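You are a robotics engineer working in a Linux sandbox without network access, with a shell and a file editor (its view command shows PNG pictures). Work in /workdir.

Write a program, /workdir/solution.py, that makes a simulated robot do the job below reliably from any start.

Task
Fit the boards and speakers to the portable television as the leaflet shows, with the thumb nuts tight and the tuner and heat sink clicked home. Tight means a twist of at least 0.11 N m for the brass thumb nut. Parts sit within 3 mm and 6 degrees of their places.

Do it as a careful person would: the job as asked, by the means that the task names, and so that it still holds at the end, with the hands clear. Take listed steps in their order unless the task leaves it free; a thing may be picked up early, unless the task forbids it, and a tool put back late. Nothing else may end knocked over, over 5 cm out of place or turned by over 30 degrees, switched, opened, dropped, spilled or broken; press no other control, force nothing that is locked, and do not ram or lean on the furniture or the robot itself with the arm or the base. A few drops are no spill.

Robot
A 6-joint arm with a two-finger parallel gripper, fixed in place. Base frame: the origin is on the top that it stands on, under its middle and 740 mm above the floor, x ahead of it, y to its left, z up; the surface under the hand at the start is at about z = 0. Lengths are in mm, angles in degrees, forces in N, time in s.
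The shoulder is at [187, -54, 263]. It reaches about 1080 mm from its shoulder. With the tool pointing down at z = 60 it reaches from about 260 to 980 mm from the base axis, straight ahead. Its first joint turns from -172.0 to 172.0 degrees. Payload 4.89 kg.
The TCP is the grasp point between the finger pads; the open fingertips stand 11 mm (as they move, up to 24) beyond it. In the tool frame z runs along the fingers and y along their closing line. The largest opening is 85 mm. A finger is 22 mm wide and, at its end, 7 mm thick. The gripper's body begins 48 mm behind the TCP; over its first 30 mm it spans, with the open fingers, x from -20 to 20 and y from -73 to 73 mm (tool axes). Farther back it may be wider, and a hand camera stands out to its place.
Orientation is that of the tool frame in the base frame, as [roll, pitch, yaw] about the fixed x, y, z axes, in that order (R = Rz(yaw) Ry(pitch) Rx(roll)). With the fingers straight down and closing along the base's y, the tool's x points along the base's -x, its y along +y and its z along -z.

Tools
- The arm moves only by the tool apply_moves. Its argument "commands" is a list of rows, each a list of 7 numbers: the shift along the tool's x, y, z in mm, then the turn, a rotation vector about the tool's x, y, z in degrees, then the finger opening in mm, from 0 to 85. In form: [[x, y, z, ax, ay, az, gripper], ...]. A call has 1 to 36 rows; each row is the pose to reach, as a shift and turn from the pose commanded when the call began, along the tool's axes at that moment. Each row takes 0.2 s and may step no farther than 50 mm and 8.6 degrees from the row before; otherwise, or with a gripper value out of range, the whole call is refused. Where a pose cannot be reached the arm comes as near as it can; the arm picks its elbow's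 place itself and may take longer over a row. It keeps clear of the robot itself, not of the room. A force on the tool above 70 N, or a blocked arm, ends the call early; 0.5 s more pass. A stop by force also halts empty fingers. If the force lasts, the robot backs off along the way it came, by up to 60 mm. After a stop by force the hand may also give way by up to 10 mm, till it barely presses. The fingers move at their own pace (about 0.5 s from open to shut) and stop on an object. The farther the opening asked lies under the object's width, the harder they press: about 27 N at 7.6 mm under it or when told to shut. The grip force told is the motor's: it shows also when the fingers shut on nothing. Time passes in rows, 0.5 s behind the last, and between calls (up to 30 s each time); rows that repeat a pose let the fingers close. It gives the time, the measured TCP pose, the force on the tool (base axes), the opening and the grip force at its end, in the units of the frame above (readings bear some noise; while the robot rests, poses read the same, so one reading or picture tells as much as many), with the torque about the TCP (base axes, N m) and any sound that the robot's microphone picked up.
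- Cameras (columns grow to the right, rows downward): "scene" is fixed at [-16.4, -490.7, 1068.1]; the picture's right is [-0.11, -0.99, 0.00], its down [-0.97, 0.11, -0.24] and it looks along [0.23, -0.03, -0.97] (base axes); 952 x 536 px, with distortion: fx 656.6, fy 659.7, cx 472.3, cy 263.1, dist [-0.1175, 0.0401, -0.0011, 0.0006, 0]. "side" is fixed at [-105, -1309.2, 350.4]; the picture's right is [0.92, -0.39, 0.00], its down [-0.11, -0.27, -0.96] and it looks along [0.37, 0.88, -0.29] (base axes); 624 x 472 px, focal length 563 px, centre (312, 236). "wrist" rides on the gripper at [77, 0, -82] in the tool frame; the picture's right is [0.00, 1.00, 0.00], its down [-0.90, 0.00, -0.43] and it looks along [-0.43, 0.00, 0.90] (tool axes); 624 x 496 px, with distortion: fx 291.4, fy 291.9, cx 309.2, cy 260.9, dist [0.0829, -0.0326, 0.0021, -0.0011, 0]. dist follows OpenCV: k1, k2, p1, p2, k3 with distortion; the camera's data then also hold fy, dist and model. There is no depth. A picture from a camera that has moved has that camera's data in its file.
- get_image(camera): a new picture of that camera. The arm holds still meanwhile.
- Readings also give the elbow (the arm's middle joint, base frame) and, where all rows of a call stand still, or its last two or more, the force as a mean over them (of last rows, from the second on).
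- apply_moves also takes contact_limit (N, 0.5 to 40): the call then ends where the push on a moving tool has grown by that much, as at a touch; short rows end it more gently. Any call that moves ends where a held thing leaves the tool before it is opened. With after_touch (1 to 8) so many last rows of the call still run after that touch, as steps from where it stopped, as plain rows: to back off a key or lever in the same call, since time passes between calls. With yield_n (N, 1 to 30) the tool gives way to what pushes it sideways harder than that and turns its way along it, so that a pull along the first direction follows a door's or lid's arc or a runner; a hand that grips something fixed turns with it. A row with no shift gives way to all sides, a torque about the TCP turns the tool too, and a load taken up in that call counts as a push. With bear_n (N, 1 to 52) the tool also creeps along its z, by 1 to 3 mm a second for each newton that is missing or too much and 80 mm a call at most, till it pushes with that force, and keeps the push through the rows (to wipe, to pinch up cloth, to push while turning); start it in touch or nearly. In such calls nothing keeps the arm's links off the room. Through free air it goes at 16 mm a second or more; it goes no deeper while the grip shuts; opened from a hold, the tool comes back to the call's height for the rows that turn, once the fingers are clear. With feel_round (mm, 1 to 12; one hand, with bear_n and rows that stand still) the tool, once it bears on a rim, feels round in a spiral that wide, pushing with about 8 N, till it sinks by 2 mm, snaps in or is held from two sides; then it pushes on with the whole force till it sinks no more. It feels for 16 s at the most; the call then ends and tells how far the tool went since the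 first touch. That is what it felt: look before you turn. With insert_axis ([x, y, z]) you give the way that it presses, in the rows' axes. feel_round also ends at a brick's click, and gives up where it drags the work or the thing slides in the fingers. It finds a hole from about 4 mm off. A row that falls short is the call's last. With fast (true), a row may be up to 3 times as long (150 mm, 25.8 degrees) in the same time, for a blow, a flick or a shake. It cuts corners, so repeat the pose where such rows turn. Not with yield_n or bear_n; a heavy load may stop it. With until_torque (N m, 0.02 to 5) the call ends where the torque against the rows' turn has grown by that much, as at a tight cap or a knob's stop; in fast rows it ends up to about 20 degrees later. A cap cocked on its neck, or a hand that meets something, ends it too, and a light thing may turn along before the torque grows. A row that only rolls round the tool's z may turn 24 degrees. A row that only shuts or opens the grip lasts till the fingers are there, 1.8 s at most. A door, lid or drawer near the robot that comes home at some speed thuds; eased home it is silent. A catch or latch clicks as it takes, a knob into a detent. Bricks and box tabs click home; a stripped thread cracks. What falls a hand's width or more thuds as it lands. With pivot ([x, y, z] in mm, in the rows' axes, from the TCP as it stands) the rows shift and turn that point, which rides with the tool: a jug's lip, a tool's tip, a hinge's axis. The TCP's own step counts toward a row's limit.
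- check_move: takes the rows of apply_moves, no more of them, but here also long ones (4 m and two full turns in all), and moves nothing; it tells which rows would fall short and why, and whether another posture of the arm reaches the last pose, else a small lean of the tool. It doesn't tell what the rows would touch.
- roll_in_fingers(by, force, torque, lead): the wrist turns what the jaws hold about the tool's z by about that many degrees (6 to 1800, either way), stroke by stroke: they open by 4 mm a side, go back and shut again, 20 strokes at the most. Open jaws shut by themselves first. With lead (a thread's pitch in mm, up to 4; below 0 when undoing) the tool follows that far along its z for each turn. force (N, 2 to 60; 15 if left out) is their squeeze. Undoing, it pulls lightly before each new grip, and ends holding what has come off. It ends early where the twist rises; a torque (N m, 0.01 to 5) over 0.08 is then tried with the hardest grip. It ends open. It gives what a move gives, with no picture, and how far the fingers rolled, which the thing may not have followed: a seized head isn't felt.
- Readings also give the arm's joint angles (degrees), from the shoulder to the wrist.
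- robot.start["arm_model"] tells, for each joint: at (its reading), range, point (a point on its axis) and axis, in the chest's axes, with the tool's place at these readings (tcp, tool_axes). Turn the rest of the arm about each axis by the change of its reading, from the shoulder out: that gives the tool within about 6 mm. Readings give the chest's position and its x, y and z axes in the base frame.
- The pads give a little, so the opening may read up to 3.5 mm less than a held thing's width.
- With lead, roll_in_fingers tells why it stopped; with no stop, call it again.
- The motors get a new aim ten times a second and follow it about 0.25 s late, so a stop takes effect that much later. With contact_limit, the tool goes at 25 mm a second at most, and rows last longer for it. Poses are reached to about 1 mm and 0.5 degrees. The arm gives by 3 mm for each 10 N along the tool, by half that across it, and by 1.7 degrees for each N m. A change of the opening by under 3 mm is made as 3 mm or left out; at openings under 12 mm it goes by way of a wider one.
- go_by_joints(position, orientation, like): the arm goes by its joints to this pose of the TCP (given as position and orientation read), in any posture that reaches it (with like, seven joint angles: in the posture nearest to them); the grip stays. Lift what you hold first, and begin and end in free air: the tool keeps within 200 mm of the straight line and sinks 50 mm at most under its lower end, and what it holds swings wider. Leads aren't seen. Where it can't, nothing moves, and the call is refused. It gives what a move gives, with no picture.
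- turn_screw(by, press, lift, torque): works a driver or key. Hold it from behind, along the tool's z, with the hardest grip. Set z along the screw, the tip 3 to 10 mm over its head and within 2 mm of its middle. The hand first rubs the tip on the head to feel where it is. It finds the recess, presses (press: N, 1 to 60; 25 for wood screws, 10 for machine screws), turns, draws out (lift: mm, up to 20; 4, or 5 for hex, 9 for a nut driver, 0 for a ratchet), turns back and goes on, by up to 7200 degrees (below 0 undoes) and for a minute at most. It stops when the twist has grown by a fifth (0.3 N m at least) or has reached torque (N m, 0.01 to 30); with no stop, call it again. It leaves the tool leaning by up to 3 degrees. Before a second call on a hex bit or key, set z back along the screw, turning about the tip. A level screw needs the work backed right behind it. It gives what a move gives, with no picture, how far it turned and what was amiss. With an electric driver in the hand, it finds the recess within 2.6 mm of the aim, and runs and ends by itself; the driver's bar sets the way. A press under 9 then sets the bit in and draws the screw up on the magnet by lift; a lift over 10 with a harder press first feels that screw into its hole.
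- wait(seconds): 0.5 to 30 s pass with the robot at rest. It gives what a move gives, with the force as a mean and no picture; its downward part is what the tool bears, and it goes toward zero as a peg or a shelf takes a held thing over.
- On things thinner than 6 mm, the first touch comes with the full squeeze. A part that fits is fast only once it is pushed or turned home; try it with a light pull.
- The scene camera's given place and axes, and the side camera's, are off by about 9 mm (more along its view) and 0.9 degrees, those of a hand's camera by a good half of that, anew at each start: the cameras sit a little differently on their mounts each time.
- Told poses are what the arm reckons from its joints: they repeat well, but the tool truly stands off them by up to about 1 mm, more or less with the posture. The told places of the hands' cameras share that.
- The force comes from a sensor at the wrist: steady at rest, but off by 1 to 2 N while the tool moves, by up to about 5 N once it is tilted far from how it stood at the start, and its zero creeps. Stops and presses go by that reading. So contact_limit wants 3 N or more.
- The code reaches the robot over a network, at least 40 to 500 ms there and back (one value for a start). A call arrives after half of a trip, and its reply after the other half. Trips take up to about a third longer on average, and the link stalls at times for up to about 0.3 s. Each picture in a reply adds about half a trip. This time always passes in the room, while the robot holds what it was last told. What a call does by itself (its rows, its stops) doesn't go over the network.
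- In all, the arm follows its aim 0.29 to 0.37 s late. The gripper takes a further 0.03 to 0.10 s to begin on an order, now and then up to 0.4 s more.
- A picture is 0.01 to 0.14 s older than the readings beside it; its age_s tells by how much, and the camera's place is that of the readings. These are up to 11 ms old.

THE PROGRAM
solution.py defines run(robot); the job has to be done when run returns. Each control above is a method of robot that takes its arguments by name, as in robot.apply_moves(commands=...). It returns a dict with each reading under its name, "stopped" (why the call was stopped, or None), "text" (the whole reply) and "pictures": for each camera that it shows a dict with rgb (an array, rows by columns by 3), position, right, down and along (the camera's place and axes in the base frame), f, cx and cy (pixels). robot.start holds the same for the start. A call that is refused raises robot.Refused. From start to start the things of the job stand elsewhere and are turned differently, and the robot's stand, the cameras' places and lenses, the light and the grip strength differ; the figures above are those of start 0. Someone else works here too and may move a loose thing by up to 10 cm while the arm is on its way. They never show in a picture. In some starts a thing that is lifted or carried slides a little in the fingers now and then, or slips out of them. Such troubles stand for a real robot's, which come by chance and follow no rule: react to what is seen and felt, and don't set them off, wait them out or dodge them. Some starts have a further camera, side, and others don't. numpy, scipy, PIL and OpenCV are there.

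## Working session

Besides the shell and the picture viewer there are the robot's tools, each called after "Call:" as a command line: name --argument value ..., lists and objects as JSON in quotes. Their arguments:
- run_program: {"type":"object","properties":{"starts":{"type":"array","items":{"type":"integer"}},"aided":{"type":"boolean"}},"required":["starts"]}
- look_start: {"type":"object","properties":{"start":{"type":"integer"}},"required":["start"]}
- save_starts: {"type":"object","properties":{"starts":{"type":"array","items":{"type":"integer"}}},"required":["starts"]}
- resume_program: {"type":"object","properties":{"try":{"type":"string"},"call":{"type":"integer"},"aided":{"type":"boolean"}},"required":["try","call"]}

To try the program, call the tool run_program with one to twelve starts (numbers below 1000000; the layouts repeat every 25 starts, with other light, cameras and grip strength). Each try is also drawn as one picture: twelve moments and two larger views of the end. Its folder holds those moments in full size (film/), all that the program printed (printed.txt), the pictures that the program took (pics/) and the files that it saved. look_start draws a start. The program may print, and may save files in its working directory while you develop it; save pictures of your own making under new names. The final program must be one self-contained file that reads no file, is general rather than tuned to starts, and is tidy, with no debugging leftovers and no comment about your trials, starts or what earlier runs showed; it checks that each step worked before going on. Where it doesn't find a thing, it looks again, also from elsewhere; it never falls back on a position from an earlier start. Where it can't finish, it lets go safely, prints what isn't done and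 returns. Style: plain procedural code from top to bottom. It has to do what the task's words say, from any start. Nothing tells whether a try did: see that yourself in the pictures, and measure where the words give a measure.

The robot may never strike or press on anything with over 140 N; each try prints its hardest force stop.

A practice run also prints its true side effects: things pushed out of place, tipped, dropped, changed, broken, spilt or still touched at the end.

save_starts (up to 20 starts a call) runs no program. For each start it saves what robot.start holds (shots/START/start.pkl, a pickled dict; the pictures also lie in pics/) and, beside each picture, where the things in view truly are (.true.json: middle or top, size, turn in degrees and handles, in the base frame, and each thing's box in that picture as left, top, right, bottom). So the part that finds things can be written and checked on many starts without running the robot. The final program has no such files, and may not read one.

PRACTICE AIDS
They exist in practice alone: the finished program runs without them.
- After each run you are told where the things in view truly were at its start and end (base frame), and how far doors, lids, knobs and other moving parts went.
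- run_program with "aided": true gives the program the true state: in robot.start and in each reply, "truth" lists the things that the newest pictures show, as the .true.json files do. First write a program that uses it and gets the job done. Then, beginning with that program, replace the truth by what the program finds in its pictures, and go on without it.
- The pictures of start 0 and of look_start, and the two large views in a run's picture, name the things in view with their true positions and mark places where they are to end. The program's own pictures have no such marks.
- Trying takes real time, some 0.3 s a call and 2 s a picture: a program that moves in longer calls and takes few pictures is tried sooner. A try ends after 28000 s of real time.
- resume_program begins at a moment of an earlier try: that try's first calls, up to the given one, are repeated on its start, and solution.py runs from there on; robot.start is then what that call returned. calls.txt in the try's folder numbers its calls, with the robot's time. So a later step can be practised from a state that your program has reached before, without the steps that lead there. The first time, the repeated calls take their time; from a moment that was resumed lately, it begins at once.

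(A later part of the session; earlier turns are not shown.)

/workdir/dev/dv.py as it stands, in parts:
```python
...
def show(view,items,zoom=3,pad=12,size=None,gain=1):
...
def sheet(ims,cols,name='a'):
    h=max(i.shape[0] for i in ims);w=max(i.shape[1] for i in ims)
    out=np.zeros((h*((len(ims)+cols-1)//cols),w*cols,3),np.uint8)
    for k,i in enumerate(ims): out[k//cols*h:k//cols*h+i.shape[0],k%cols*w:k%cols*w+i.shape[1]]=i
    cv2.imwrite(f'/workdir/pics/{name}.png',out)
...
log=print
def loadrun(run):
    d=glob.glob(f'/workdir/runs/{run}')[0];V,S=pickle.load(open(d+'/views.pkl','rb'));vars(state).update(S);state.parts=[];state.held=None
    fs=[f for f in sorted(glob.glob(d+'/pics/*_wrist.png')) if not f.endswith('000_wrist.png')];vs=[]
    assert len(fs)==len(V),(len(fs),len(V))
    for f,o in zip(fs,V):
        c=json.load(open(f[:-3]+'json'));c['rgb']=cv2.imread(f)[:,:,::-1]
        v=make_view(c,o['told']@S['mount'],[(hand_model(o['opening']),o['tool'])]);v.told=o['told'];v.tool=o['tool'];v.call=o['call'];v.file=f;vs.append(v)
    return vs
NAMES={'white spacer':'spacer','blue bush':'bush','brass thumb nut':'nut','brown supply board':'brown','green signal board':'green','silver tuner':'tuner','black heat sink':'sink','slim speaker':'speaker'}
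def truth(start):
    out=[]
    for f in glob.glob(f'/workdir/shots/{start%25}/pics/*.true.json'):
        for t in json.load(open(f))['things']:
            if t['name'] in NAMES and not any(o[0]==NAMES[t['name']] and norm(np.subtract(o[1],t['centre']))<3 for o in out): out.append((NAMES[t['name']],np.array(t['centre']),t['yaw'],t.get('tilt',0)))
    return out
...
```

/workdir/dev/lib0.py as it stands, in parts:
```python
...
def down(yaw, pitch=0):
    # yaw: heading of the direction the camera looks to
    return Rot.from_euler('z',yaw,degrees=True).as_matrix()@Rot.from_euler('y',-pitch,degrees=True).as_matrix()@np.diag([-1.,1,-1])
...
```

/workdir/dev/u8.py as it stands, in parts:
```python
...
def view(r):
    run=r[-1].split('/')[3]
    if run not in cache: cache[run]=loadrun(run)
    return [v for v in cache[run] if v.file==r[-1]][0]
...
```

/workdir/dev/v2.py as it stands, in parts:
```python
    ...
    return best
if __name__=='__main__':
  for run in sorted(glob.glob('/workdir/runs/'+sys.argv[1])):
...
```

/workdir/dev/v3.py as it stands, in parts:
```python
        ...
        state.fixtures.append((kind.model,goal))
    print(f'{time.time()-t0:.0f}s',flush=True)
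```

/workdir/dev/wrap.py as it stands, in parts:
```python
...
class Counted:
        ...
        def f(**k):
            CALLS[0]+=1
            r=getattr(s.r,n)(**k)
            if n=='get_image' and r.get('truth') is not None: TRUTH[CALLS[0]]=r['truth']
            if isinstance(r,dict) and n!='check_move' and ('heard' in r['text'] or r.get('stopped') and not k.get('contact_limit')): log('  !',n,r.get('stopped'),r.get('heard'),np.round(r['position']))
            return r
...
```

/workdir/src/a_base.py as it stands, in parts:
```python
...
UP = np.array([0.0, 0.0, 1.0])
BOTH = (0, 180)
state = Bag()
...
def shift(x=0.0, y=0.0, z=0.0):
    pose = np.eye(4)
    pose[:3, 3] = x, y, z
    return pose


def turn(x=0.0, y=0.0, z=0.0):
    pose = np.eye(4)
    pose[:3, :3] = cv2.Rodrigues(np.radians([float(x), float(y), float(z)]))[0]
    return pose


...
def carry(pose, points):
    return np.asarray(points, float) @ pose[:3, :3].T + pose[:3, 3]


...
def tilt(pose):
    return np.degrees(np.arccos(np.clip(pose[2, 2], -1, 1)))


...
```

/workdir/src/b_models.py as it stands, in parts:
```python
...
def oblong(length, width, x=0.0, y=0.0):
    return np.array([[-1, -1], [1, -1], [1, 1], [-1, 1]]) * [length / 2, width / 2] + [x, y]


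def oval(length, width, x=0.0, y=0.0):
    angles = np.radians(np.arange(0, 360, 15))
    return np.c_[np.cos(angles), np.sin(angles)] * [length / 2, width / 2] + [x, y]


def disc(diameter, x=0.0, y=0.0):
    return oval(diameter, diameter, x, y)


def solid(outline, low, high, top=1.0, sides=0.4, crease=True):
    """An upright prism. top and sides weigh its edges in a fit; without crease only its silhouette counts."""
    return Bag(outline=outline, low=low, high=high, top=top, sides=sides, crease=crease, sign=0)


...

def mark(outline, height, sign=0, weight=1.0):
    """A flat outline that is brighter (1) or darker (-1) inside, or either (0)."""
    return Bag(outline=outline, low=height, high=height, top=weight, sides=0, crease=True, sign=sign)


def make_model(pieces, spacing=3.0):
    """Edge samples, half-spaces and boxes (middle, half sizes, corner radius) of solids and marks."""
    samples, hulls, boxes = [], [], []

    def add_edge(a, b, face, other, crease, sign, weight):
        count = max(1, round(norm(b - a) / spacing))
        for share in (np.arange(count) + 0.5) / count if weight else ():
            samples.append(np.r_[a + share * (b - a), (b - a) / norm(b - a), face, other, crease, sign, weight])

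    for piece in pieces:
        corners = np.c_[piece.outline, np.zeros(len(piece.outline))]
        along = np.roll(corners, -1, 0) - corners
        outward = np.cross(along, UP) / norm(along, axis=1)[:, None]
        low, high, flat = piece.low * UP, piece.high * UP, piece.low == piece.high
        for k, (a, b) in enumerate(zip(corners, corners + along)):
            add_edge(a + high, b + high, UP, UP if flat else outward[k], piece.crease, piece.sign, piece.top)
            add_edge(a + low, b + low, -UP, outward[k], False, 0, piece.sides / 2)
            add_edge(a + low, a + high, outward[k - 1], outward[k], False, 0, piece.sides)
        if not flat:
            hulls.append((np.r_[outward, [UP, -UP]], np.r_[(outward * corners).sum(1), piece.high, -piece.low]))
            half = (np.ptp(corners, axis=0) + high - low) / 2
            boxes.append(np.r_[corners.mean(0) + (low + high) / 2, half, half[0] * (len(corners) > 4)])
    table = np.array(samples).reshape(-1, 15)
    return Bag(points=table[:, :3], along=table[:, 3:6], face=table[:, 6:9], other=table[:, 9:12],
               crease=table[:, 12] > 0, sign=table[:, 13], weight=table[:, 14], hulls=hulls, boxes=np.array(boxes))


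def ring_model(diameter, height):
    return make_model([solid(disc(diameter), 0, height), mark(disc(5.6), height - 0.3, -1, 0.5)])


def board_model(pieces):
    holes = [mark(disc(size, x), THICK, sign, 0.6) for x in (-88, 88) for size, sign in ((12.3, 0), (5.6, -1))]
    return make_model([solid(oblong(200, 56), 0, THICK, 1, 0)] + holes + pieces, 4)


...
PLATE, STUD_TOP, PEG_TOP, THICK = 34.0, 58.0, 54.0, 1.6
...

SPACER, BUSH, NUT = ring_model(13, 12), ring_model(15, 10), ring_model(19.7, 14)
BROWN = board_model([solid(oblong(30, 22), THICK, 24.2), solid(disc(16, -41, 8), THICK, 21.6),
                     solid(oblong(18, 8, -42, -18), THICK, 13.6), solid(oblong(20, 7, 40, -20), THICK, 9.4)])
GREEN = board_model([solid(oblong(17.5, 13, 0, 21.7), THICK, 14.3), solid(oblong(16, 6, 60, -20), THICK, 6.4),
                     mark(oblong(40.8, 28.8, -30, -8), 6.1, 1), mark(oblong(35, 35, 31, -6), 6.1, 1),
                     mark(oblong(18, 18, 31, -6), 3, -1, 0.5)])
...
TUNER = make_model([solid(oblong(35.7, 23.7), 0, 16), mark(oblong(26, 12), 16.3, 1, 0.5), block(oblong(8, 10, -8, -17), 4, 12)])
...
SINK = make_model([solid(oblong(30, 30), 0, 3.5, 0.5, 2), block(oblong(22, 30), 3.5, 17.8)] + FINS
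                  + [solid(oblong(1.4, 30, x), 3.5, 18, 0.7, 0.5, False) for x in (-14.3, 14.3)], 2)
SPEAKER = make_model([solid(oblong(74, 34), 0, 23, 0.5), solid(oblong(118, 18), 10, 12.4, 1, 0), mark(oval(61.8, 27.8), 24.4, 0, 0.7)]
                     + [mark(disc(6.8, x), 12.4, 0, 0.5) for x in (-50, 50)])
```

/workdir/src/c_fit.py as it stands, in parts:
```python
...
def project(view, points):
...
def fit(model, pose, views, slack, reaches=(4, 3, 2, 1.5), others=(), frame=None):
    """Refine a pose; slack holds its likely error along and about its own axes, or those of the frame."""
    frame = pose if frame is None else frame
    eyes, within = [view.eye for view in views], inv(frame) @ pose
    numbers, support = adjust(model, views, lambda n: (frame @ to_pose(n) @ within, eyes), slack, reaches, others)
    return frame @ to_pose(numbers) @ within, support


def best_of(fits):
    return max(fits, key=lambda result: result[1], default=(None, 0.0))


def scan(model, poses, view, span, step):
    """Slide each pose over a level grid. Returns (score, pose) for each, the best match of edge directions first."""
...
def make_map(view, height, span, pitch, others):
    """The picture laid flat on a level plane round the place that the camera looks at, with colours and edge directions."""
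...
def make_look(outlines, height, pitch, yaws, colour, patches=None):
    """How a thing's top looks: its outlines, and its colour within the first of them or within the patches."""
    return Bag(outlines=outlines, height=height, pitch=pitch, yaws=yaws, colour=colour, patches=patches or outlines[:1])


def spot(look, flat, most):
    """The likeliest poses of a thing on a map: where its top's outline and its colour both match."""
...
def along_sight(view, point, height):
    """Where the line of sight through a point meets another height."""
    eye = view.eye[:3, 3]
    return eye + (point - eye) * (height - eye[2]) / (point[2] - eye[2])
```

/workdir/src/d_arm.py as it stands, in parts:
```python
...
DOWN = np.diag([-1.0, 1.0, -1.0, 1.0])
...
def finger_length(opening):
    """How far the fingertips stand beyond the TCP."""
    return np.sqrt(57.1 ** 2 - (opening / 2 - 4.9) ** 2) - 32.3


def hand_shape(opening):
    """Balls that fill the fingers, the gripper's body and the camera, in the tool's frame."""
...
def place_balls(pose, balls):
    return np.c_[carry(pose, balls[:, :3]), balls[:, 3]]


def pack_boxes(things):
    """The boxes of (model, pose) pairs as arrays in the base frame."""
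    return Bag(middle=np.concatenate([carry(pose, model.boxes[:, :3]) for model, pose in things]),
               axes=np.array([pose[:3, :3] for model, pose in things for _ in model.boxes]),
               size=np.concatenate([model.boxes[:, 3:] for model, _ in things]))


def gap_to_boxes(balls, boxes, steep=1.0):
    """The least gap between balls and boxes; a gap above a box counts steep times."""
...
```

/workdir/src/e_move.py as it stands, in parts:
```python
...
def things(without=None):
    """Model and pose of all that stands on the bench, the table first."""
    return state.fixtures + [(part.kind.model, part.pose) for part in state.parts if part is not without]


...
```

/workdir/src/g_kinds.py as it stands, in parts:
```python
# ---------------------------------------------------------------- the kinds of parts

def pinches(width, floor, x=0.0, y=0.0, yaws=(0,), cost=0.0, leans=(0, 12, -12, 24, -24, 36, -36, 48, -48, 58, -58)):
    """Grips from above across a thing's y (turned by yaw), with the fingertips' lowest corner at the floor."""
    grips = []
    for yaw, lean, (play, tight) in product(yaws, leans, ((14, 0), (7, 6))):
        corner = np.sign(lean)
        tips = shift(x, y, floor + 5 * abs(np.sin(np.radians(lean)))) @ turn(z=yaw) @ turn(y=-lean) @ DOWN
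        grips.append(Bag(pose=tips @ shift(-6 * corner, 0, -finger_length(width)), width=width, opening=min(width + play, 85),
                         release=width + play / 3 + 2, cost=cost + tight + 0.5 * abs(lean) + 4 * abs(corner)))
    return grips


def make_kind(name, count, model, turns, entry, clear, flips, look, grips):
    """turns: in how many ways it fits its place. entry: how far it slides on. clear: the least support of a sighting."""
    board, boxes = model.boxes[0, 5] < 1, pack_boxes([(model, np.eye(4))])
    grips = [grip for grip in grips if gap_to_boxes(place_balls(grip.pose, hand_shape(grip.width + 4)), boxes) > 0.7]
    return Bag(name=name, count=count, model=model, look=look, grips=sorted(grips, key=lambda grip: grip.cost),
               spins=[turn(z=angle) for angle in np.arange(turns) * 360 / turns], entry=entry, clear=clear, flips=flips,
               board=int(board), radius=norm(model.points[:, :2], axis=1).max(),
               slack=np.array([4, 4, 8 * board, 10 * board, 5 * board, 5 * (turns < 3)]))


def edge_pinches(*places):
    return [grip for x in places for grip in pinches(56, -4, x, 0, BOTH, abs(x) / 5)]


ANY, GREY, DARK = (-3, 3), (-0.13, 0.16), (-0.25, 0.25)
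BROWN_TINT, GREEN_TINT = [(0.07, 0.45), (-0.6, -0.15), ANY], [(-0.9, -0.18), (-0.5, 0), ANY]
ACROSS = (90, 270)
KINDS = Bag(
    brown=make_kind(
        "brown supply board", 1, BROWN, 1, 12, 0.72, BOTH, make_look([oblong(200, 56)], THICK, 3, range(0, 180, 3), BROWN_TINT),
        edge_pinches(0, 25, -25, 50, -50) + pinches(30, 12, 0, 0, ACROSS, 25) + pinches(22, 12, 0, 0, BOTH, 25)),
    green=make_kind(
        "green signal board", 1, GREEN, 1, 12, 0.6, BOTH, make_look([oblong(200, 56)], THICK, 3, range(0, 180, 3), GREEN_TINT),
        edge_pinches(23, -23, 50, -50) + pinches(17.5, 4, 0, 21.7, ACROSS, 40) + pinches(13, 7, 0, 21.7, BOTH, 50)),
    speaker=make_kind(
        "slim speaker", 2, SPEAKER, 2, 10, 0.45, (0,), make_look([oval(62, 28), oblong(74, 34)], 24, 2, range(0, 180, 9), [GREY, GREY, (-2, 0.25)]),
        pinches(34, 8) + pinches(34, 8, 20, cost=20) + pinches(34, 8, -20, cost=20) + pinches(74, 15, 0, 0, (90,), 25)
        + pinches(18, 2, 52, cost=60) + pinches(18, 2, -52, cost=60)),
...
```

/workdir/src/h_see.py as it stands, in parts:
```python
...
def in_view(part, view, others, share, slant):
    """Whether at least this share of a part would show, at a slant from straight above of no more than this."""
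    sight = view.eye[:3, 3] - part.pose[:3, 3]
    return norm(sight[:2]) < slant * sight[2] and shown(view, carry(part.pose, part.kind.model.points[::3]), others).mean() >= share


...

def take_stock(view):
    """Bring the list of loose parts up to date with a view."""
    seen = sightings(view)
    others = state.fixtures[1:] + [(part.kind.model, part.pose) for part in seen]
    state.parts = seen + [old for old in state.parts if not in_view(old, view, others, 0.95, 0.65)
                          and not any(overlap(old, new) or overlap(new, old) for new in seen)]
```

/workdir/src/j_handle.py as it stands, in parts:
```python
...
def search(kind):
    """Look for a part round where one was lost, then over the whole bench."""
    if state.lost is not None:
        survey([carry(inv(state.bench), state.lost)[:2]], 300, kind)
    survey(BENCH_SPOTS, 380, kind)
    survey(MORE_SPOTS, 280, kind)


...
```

View /workdir/pics/a.png

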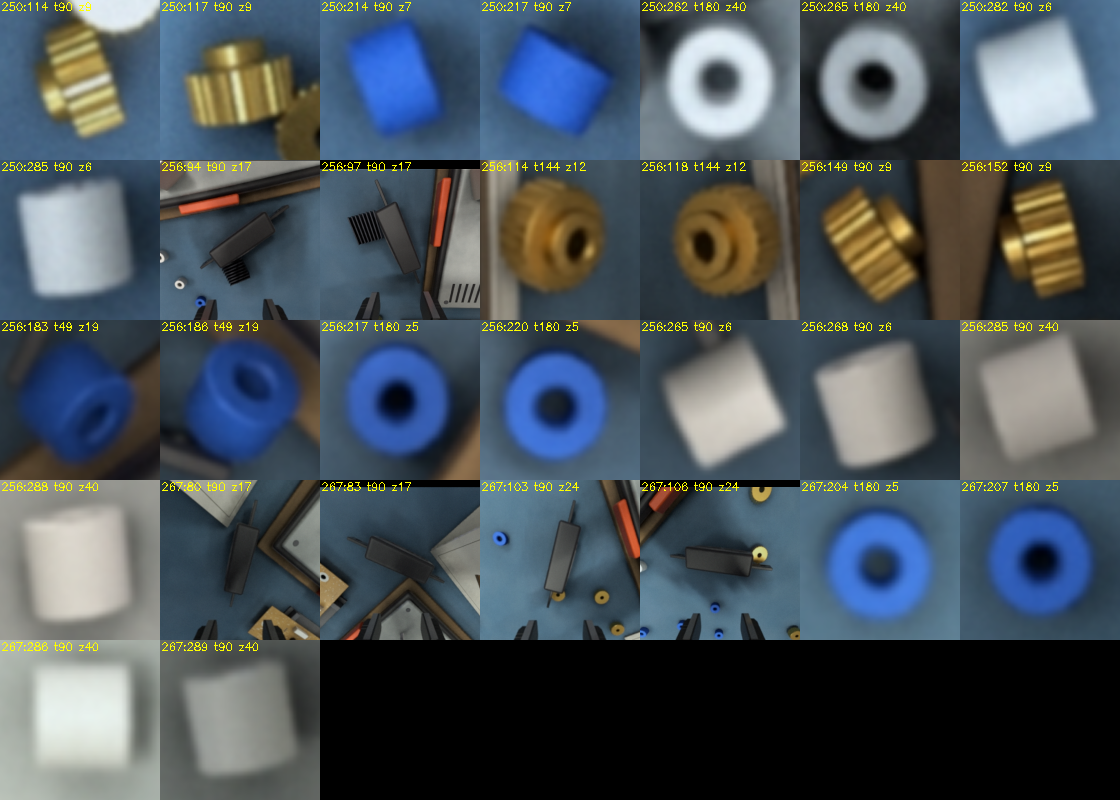

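```bash
cd /workdir/dev; python3 - <<'E'
from dv import *
def nut(D,h,d,H=14): return make_model([solid(disc(D),h,H,1,1),solid(disc(d),0,h,0,1),mark(disc(5),H-0.3,-1,0.5)],2)
data=[]
for run,calls in (('020_start250',(114,117)),('020_start256',(149,152)),('020_start256',(114,118))):
    vs=[v for v in loadrun(run) if v.call in calls];T=pickle.load(open(f'/workdir/runs/{run}/truth.pkl','rb'))
    t=min([t for t in T[calls[0]] if 'nut' in t['name'] and t['tilt']>10],key=lambda t:norm(project(vs[0],np.array([t['centre']]))[0]-[310,215]))
    m=nut(19.5,4.5,12)
    r=[scan(m,[shift(*t['centre'])@turn(z=y)@turn(y=t['tilt'])@shift(0,0,-7)],vs[0],2,1)[0] for y in range(0,360,15)]
    p,s=best_of(fit(m,q,vs,[2,2,2,8,8,0]) for _,q in sorted(r,key=lambda x:-x[0])[:4]);data.append((vs,p));print(t['centre'],carry(p,[0,0,7]),tilt(p),s)
best=[]
for D,h,d,H in product((18.5,19,19.5,20),(3.5,4,4.5,5),(10,11,12,13),(14,)):
    m=nut(D,h,d,H);best.append((np.mean([fit(m,p,vs,[1,1,1,4,4,0],(2,1.5))[1] for vs,p in data]),D,h,d))
print(np.array(sorted(best)[::-1][:6]))
m=nut(*sorted(best)[-1][1:])
sheet([show(v,[(m,fit(m,p,vs,[1,1,1,4,4,0])[0])],size=180) for vs,p in data for v in vs],6)
E
```

```text
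[262.0, -791.0, 9.0] [ 261.92 -789.86   10.14] 91.62854655228325 0.6090575867036029
[456.0, -490.0, 9.0] [ 455.74 -489.63    9.12] 88.92707242012999 0.5915213319278604
[472.0, -513.0, 12.0] [ 472.52 -513.74   13.01] 143.67084072223741 0.5704361070883583
[[ 0.65 20.    4.5  12.  ]
 [ 0.65 20.    4.5  13.  ]
 [ 0.64 20.    4.5  11.  ]
 [ 0.63 20.    4.   12.  ]
 [ 0.61 20.    4.5  10.  ]
 [ 0.61 19.5   5.   13.  ]]
```

View /workdir/pics/a.png

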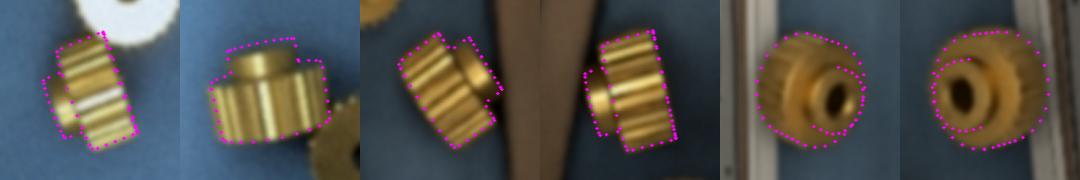

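```bash
cd /workdir && python3 - <<'E'
p='src/b_models.py';s=open(p).read()
s=s.replace('''def mark(outline, height, sign=0, weight=1.0):
    """A flat outline that is brighter (1) or darker (-1) inside, or either (0)."""
    return Bag(outline=outline, low=height, high=height, top=weight, sides=0, crease=True, sign=sign)''','''def mark(outline, height, sign=0, weight=1.0, face=UP):
    """A flat outline that is brighter (1) or darker (-1) inside, or either (0)."""
    return Bag(outline=outline, low=height, high=height, top=weight, sides=0, crease=True, sign=sign * face[2], face=face)''')
s=s.replace("crease=crease, sign=0)","crease=crease, sign=0, face=UP)")
s=s.replace("add_edge(a + high, b + high, UP, UP if flat else outward[k], piece.crease, piece.sign, piece.top)","add_edge(a + high, b + high, piece.face, piece.face if flat else outward[k], piece.crease, piece.sign, piece.top)")
s=s.replace("add_edge(a + low, b + low, -UP, outward[k], False, 0, piece.sides / 2)","add_edge(a + low, b + low, -UP, outward[k], piece.crease, 0, piece.sides / 2)")
old=s[s.index("def ring_model"):s.index("def board_model")]
s=s.replace(old,'''def ring_model(*pieces):
    return make_model([*pieces, mark(disc(5.6), pieces[0].high - 0.3, -1, 0.5), mark(disc(5.6), 0.3, -1, 0.5, -UP)])


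''')
s=s.replace("SPACER, BUSH, NUT = ring_model(13, 12), ring_model(15, 10), ring_model(19.7, 14)","SPACER, BUSH = ring_model(solid(disc(13), 0, 12)), ring_model(solid(disc(15), 0, 10))\nNUT = ring_model(solid(disc(19.8), 4.5, 14), solid(disc(12), 0, 4.5, 0))")
open(p,'w').write(s)

open('src/g_kinds.py','w').write('''# ---------------------------------------------------------------- the kinds of parts

FACES = [np.eye(4), turn(y=90), turn(y=-90), turn(x=90), turn(x=-90), turn(x=180)]
ACROSS = (90, 270)


def pinches(width, floor, x=0.0, y=0.0, yaws=(0,), cost=0.0, leans=(12, 24, 36, 48, 58)):
    """Grips from above across a thing's y (turned by yaw), with the fingertips' lowest corner at the floor."""
    grips = []
    for yaw, lean, (play, tight) in product(yaws, (0, *leans, *np.negative(leans)), ((14, 0), (7, 6))):
        corner = np.sign(lean)
        tips = shift(x, y, floor + 5 * abs(np.sin(np.radians(lean)))) @ turn(z=yaw) @ turn(y=-lean) @ DOWN
        grips.append(Bag(pose=tips @ shift(-6 * corner, 0, -finger_length(width)), width=width, opening=min(width + play, 85),
                         release=min(width + play / 3 + 2, 85), cost=cost + tight + 0.5 * abs(lean) + 4 * abs(corner)))
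    return grips


def edge_pinches(*places):
    return [grip for x in places for grip in pinches(56, -4, x, 0, BOTH, abs(x) / 5)]


def lying(size, face):
    """The pose of a body of this size that lies on a face, with its middle over the origin."""
    return shift(0, 0, np.abs(face[2, :3]) @ size / 2) @ face @ shift(0, 0, -size[2] / 2)


def best_face(grip):
    """The most upright of the faces on which a grip can set a thing down."""
    return next((face for face in FACES if (face @ grip.pose)[2, 2] < -0.45 and abs((face @ grip.pose)[2, 1]) < 0.4), FACES[0])


def rescue_grips(size, faces):
    """Grips for a thing that has fallen over. Those that can stand it up again cost least."""
    grips = []
    for face in faces:
        length, width, height = np.abs(face[:3, :3]) @ size
        for (across, yaws), floor in product(((width, BOTH), (length, ACROSS)), np.arange(2, 0.7 * height, height / 5)):
            for grip in pinches(across, floor, 0, 0, yaws, 60 + 2 * floor, (20, 33, 45)):
                grip.pose = inv(lying(size, face)) @ grip.pose
                grip.cost += tilt(best_face(grip))
                grips.append(grip)
    return grips


def make_kind(name, count, model, size, turns, entry, clear, flips, look, grips):
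    """size: its body's box. turns: in how many ways it fits its place. entry: how far it slides on.

    clear: the least support of a sighting. flips: the turns that its outline leaves open.
    """
    board, ring, boxes = size[0] > 100, turns > 2, pack_boxes([(model, np.eye(4))])
    faces = [] if board else FACES[1:3] + FACES[5:] if ring else FACES[1:]
    grips = [grip for grip in grips + rescue_grips(size, faces)
             if gap_to_boxes(place_balls(grip.pose, hand_shape(grip.width + 4)), boxes) > 0.7]
    sides = {(size[k], size[2]): size[1 - k] for k in (0, 1) if not board}
    looks = [make_look([oblong(*side)], 0.75 * height, look.pitch, range(0, 180, 9), look.colour) for side, height in sides.items()]
    lies = [turn(y=angle) for angle in range(0, 181 if model is NUT else 91, 30)] if ring else FACES[:1] + faces
    return Bag(name=name, count=count, model=model, size=np.array(size), look=look, looks=[look] + looks, lies=lies,
               grips=sorted(grips, key=lambda grip: grip.cost), spins=[turn(z=angle) for angle in np.arange(turns) * 360 / turns],
               entry=entry, clear=clear, flips=flips, board=board, ring=ring, radius=norm(model.points[:, :2], axis=1).max(),
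               slack=np.array([4, 4, 8 * board, 10 * board, 5 * board, 5 * (not ring)]))


ANY, GREY, DARK = (-3, 3), (-0.13, 0.16), (-0.25, 0.25)
BROWN_TINT, GREEN_TINT = [(0.07, 0.45), (-0.6, -0.15), ANY], [(-0.9, -0.18), (-0.5, 0), ANY]
KINDS = Bag(
    brown=make_kind(
        "brown supply board", 1, BROWN, (200, 56, THICK), 1, 12, 0.72, BOTH,
        make_look([oblong(200, 56)], THICK, 3, range(0, 180, 3), BROWN_TINT),
        edge_pinches(0, 25, -25, 50, -50) + pinches(30, 12, 0, 0, ACROSS, 25) + pinches(22, 12, 0, 0, BOTH, 25)),
    green=make_kind(
        "green signal board", 1, GREEN, (200, 56, THICK), 1, 12, 0.6, BOTH,
        make_look([oblong(200, 56)], THICK, 3, range(0, 180, 3), GREEN_TINT),
        edge_pinches(23, -23, 50, -50) + pinches(17.5, 4, 0, 21.7, ACROSS, 40) + pinches(13, 7, 0, 21.7, BOTH, 50)),
    speaker=make_kind(
        "slim speaker", 2, SPEAKER, (74, 34, 24), 2, 10, 0.45, (0,),
        make_look([oval(62, 28), oblong(74, 34)], 24, 2, range(0, 180, 9), [GREY, GREY, (-2, 0.25)]),
        pinches(34, 8) + pinches(34, 8, 20, cost=20) + pinches(34, 8, -20, cost=20) + pinches(74, 15, 0, 0, (90,), 25)
        + pinches(18, 2, 52, cost=60) + pinches(18, 2, -52, cost=60)),
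    tuner=make_kind(
        "tuner", 1, TUNER, (36, 24, 16), 1, 5, 0.62, BOTH,
        make_look([oblong(35.7, 23.7)], 16, 2, range(0, 180, 12), [GREY, GREY, (0, 3)]),
        pinches(36, 7, 0, 0, ACROSS) + pinches(24, 7, 9, 0, BOTH, 15)),
    sink=make_kind(
        "heat sink", 1, SINK, (30, 30, 18), 2, 5, 0.5, (0, 90),
        make_look([oblong(30, 30)], 18, 2, range(0, 90, 10), [DARK, DARK, (-3, -0.35)]),
        pinches(30, 8, 0, 0, (90,)) + pinches(30, 8, cost=5)),
    nut=make_kind(
        "brass thumb nut", 4, NUT, (19.4, 19.4, 14), 24, 10.4, 0.78, (0,),
        make_look([disc(19.7)], 14, 1, [0], [(-0.12, 0.45), (-0.9, 0.1), (-0.6, 3)]), pinches(19.4, 6)),
    bush=make_kind(
        "blue bush", 4, BUSH, (15, 15, 10), 24, 20, 0.68, (0,),
        make_look([disc(15)], 10, 1, [0], [(-0.8, -0.28), (0.33, 0.9), ANY]), pinches(15, 2)),
    spacer=make_kind(
        "white spacer", 4, SPACER, (13, 13, 12), 24, 24, 0.72, (0,),
        make_look([disc(13)], 12, 1, [0], [GREY, GREY, (0, 3)]), pinches(13, 2)))


''')

p='src/h_see.py';s=open(p).read()
s=s.replace("def take_stock(view):",'''def middle(part):
    return carry(part.pose, part.kind.size * UP / 2)


def stray_slack(kind):
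    return np.array([4, 4, 4, 10, 10, 6 * (not kind.ring)]) * [1, 1, 1 + (kind.radius > 30), 1, 1, 1]


def ground_under(view, point, height, others):
    """The level of the surface on which a thing rests whose middle is seen at a point and lies this high above it."""
    boxes = pack_boxes(others)
    broad = boxes.size[:, :2].min(1) > 10.5
    boxes = Bag(middle=boxes.middle[broad], axes=boxes.axes[broad], size=boxes.size[broad])
    feet = ((level, along_sight(view, point, level + height) - height * UP) for level in range(72, 0, -2))
    return next((level for level, foot in feet if gap_to_boxes(np.array([[*foot, 0.5]]), boxes) < 0), 0)


def settle_stray(kind, view, found, others):
    """Fit a kind's model to a spotted outline in every way that it may lie. Returns its pose and the support."""
    ground = ground_under(view, found.point, kind.size[2] / 2, [thing for thing in others if thing[0] is not kind.model])
    guesses = []
    for lie, rise in product(kind.lies, (0, 12, 24) if kind.radius > 30 else (0,)):
        rest = lying(kind.size, lie)
        level = carry(rest, kind.size * UP / 2)[2]
        place = shift(*along_sight(view, found.point, ground + rise + 1.3 * level) - 1.3 * level * UP)
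        guesses += [place @ turn(z=found.yaw + yaw) @ rest for yaw in range(0, 360 if tilt(lie) or not kind.ring else 1, 90 - 70 * kind.ring)]
    ranked = scan(kind.model, guesses, view, 4.5 + 6 * (kind.radius > 30), 1.5)
    reaches = (6, 4, 3, 2, 1.5) if kind.radius > 30 else (3, 2, 1.5)
    return best_of(fit(kind.model, pose, [view], stray_slack(kind) * [0.7, 0.7, 0.7, 1, 1, 1], reaches, others[1:]) for _, pose in ranked[:5])


def strays(kind, view, levels, span):
    """What may be a part of this kind that lies anyhow and on anything, the likeliest first."""
    others, parts, tried = things(), [], []
    boxes = pack_boxes(others[1:])
    boxes.size = boxes.size * (boxes.size[:, :1] > 3)
    for level in levels:
        flat = make_map(view, level, span, max((view.eye[2, 3] - level) / 290, 0.8), others)
        for found in (found for look in kind.looks for found in spot(look, flat, 5)):
            pose, support = settle_stray(kind, view, found, others)
            part = Bag(kind=kind, pose=pose, support=support, score=found.score, trouble=0)
            if gap_to_boxes(np.array([[*middle(part), -1]]), boxes) > 0 and in_view(part, view, others[1:], 0.6, 1.0):
                parts.append(part)
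    return sorted(parts, key=lambda part: -part.support * min(part.score / 0.35, 1) ** 0.5)


def take_stock(view):''')
open(p,'w').write(s)
E
cd dev; cat > v4.py <<'E'
from dv import *
import re,time
def partof(t):
    k=getattr(KINDS,NAMES[t['name']]);return k
def events(run):
    vs={v.call:v for v in loadrun(run)};T=pickle.load(open(f'/workdir/runs/{run}/truth.pkl','rb'));calls=sorted(vs)
    state.fixtures=[f for f in state.fixtures if len(f[0].points)!=len(SPACER.points) or True][:7]
    for l in open(f'/workdir/runs/{run}/log.txt'):
        m=re.search(r'\[(\d+) .*LANDED (.*) (slow|fast) (\[.*\]) tilt (\d+)',l)
        if not m: continue
        c=int(m[1]);at=np.array(eval(m[4]));tl=int(m[5]);kind=getattr(KINDS,NAMES[m[2]]);i=calls.index(c)
        use=calls[i:i+(3 if tl>10 or at[2]>30 else 1)]
        yield kind,at,tl,[vs[c] for c in use],T
def known(T,view,at):
    parts=[]
    for t in T[view.call]:
        if t['name'] in NAMES and norm(np.subtract(t['centre'],at))>4:
            k=partof(t);h={'brown':12.2,'green':7}.get(NAMES[t['name']],k.size[2]/2)
            parts.append(Bag(kind=k,pose=shift(*t['centre'])@turn(z=t['yaw'])@shift(0,0,-h)))
    return parts
if __name__=='__main__':
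  for run in sys.argv[1:]:
    for kind,at,tl,views,T in events(run):
        if tl<10 and at[2]<10 and kind.ring: continue
        out=[]
        for n,v in enumerate(views):
            if n and norm(project(v,at[None])[0]-[310,215])>70: continue
            state.parts=known(T,v,at);t0=time.time()
            r=strays(kind,v,(13,47),0.9*v.eye[2,3]+20) if n==0 else strays(kind,v,(at[2]+4,),2*kind.radius+40)
            ok=[norm(middle(p)[:2]-at[:2])<8 for p in r];q=lambda p:p.support*min(p.score/.35,1)**.5
            g=[p for p,o in zip(r,ok) if o];b=[p for p,o in zip(r,ok) if not o]
            out.append((f"s{g[0].support:.2f}/{g[0].score:.2f} t{tilt(g[0].pose):.0f} e{norm(middle(g[0])[:2]-at[:2]):.0f}/{middle(g[0])[2]-at[2]:.0f}" if g else 'MISS')+(f" F{b[0].support:.2f}/{b[0].score:.2f}{'!' if not ok[0] else ''}" if b else '')+(f' {time.time()-t0:.0f}s' if n==0 else ''))
        print(run[-3:],views[0].call,kind.name.split()[-1],f't{tl} z{at[2]:.0f}:',' | '.join(out),flush=True)
E
(python3 v4.py 020_start250 020_start262 > /tmp/a.txt 2>&1 &) ; python3 v4.py 020_start256 020_start267; sleep 3; cat /tmp/a.txt
```

```text
256 77 speaker t6 z16: s0.84/0.46 t5 e0/-5 F0.47/0.36 26s
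256 91 speaker t90 z17: s0.58/0.49 t176 e7/20 F0.56/0.40 24s | s0.69/0.61 t95 e2/-3 F0.52/0.23 | s0.64/0.63 t90 e2/-0 F0.65/0.24
256 111 nut t144 z12: s0.85/0.79 t34 e4/-1 F0.74/0.36 7s | s0.72/0.37 t34 e3/-1 F0.70/0.27 | s0.77/0.43 t35 e3/-2 F0.67/0.36
256 146 nut t90 z9: s0.73/0.48 t91 e5/1 F0.76/0.39! 7s | s0.59/0.47 t33 e1/2 F0.65/0.28 | s0.69/0.46 t91 e3/0 F0.61/0.27
256 180 bush t49 z19: s0.68/0.12 t32 e2/2 F0.79/0.58! 6s | s0.62/0.21 t29 e2/1 | s0.78/0.10 t36 e6/0
256 214 bush t180 z5: s0.92/0.41 t1 e1/-1 F0.70/0.40 7s | s0.95/0.37 t5 e1/-1 | s0.95/0.84 t5 e1/-2
256 262 spacer t90 z6: s0.78/0.48 t2 e1/-0 F0.87/0.42! 5s | s0.92/0.64 t97 e0/-0 | s0.90/0.76 t90 e1/0
256 282 spacer t90 z40: s0.75/0.57 t59 e4/3 F0.79/0.34! 6s | s0.95/0.48 t91 e0/0 F0.42/0.14 | s0.51/0.57 t25 e3/4 F0.65/0.09
256 302 spacer t0 z40: s0.95/0.75 t2 e0/-0 F0.85/0.45 6s | s0.94/0.68 t2 e0/-0 | s0.87/0.53 t1 e1/0 F0.59/0.14
256 326 board t0 z41: s0.92/0.26 t0 e0/-6 F0.34/0.09 3s | s0.91/0.13 t0 e0/-7 | s0.87/0.18 t0 e0/-7
267 77 speaker t90 z17: s0.52/0.36 t92 e1/-1 F0.52/0.35 21s | s0.39/0.40 t90 e3/44 F0.73/0.31! | s0.52/0.31 t96 e3/-1 F0.33/0.49
267 100 speaker t90 z24: s0.71/0.57 t87 e1/-7 F0.49/0.42 21s | s0.84/0.39 t88 e1/-8 F0.48/0.24 | s0.61/0.60 t89 e3/-9 F0.48/0.15
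267 130 nut t0 z41: s0.85/0.82 t0 e1/-0 F0.83/0.55 7s | s0.90/0.40 t2 e1/-1 F0.73/0.31 | s0.93/0.83 t2 e0/-2 F0.57/0.33
267 150 nut t0 z19: s0.96/0.45 t27 e5/-8 F0.84/0.43 7s
267 167 bush t0 z39: s0.78/0.60 t4 e2/0 5s | s0.90/0.64 t3 e1/-1 | s0.90/0.72 t3 e1/-1
267 201 bush t180 z5: s0.90/0.71 t2 e0/-1 6s | s0.89/0.80 t2 e0/-1 | s0.92/0.37 t1 e0/-1
267 235 spacer t0 z40: s0.81/0.35 t29 e2/2 F0.82/0.40! 5s | s0.90/0.32 t1 e0/1 F0.81/0.20 | s0.88/0.69 t3 e1/0 F0.66/0.17
267 283 spacer t90 z40: s0.71/0.54 t31 e1/2 F0.80/0.46! 5s | s0.64/0.57 t1 e1/-0 F0.54/0.09 | s0.56/0.48 t28 e2/3 F0.57/0.15
267 303 board t6 z23: s0.80/0.32 t7 e1/-7 F0.26/0.09 3s
250 76 speaker t0 z12: s0.77/0.55 t2 e1/-1 F0.55/0.37 24s
250 90 speaker t0 z46: s0.66/0.49 t4 e1/1 F0.63/0.43 21s | s0.85/0.46 t180 e0/-4 F0.57/0.44 | s0.86/0.45 t179 e1/-4 F0.70/0.26
250 111 nut t90 z9: s0.69/0.40 t29 e3/2 F0.85/0.37! 8s | s0.57/0.47 t32 e4/2 F0.51/0.15 | s0.63/0.37 t34 e4/1 F0.55/0.13
250 157 nut t0 z41: s0.88/0.81 t4 e1/-1 F0.85/0.40 7s | s0.89/0.79 t3 e1/-2 F0.77/0.23 | s0.86/0.42 t3 e0/-1 F0.57/0.33
250 191 bush t0 z39: s0.84/0.35 t25 e1/4 F0.80/0.11 5s | s0.91/0.69 t3 e1/-1 | s0.90/0.72 t1 e0/-1
250 211 bush t90 z7: s0.80/0.44 t35 e2/1 7s | s0.45/0.63 t36 e2/1 | s0.52/0.63 t37 e2/1
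250 259 spacer t180 z40: s0.92/0.77 t29 e2/3 F0.82/0.42 7s | s0.96/0.75 t3 e0/1 F0.89/0.24 | s0.95/0.57 t2 e1/1 F0.83/0.23
250 279 spacer t90 z6: s0.79/0.54 t26 e1/3 F0.88/0.37! 6s | s0.96/0.70 t91 e1/0 | s0.77/0.67 t92 e0/0 F0.82/0.21
250 313 board t0 z23: s0.86/0.30 t0 e0/-7 F0.34/0.09 4s
262 77 speaker t0 z12: s0.69/0.45 t2 e1/-1 F0.77/0.42! 21s
262 91 speaker t0 z46: s0.72/0.57 t2 e1/-2 F0.59/0.36 19s | s0.63/0.55 t2 e1/-1 F0.75/0.38! | s0.79/0.59 t179 e1/-3 F0.39/0.37
262 209 spacer t0 z40: s0.65/0.50 t2 e1/0 F0.83/0.40! 6s | s0.93/0.69 t2 e0/0 F0.78/0.17 | s0.92/0.71 t1 e1/0 F0.68/0.18
262 229 spacer t0 z40: s0.90/0.39 t2 e0/0 F0.84/0.39 7s | s0.96/0.49 t1 e0/-0 F0.81/0.19 | s0.90/0.65 t2 e1/0 F0.43/0.11
262 260 spacer t0 z40: s0.95/0.44 t3 e1/0 F0.82/0.34 6s | s0.96/0.43 t3 e1/0 F0.65/0.23 | s0.92/0.62 t2 e0/-0 F0.79/0.15
```

```bash
cd /workdir/dev; cat > v5.py <<'E'
from v4 import *
ims=[]
for run in ('020_start256','020_start262','020_start267','020_start250'):
    for kind,at,tl,views,T in events(run):
        if not kind.ring or views[0].call not in (146,180,262,282,235,283,111,279,209,157,130): continue
        v=views[0];state.parts=known(T,v,at);r=strays(kind,v,(13,47),0.9*v.eye[2,3]+20)
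        b=[p for p in r if norm(middle(p)[:2]-at[:2])>8][:2]
        for p in b:
            im=show(v,[(kind.model,p.pose)],size=130,pad=14);cv2.putText(im,f'{kind.name.split()[-1]} {p.support:.2f}/{p.score:.2f} z{middle(p)[2]:.0f}',(1,10),0,0.33,(0,255,255));ims.append(im)
sheet(ims,8)
E
python3 v5.py
```

```text
(no output)
```

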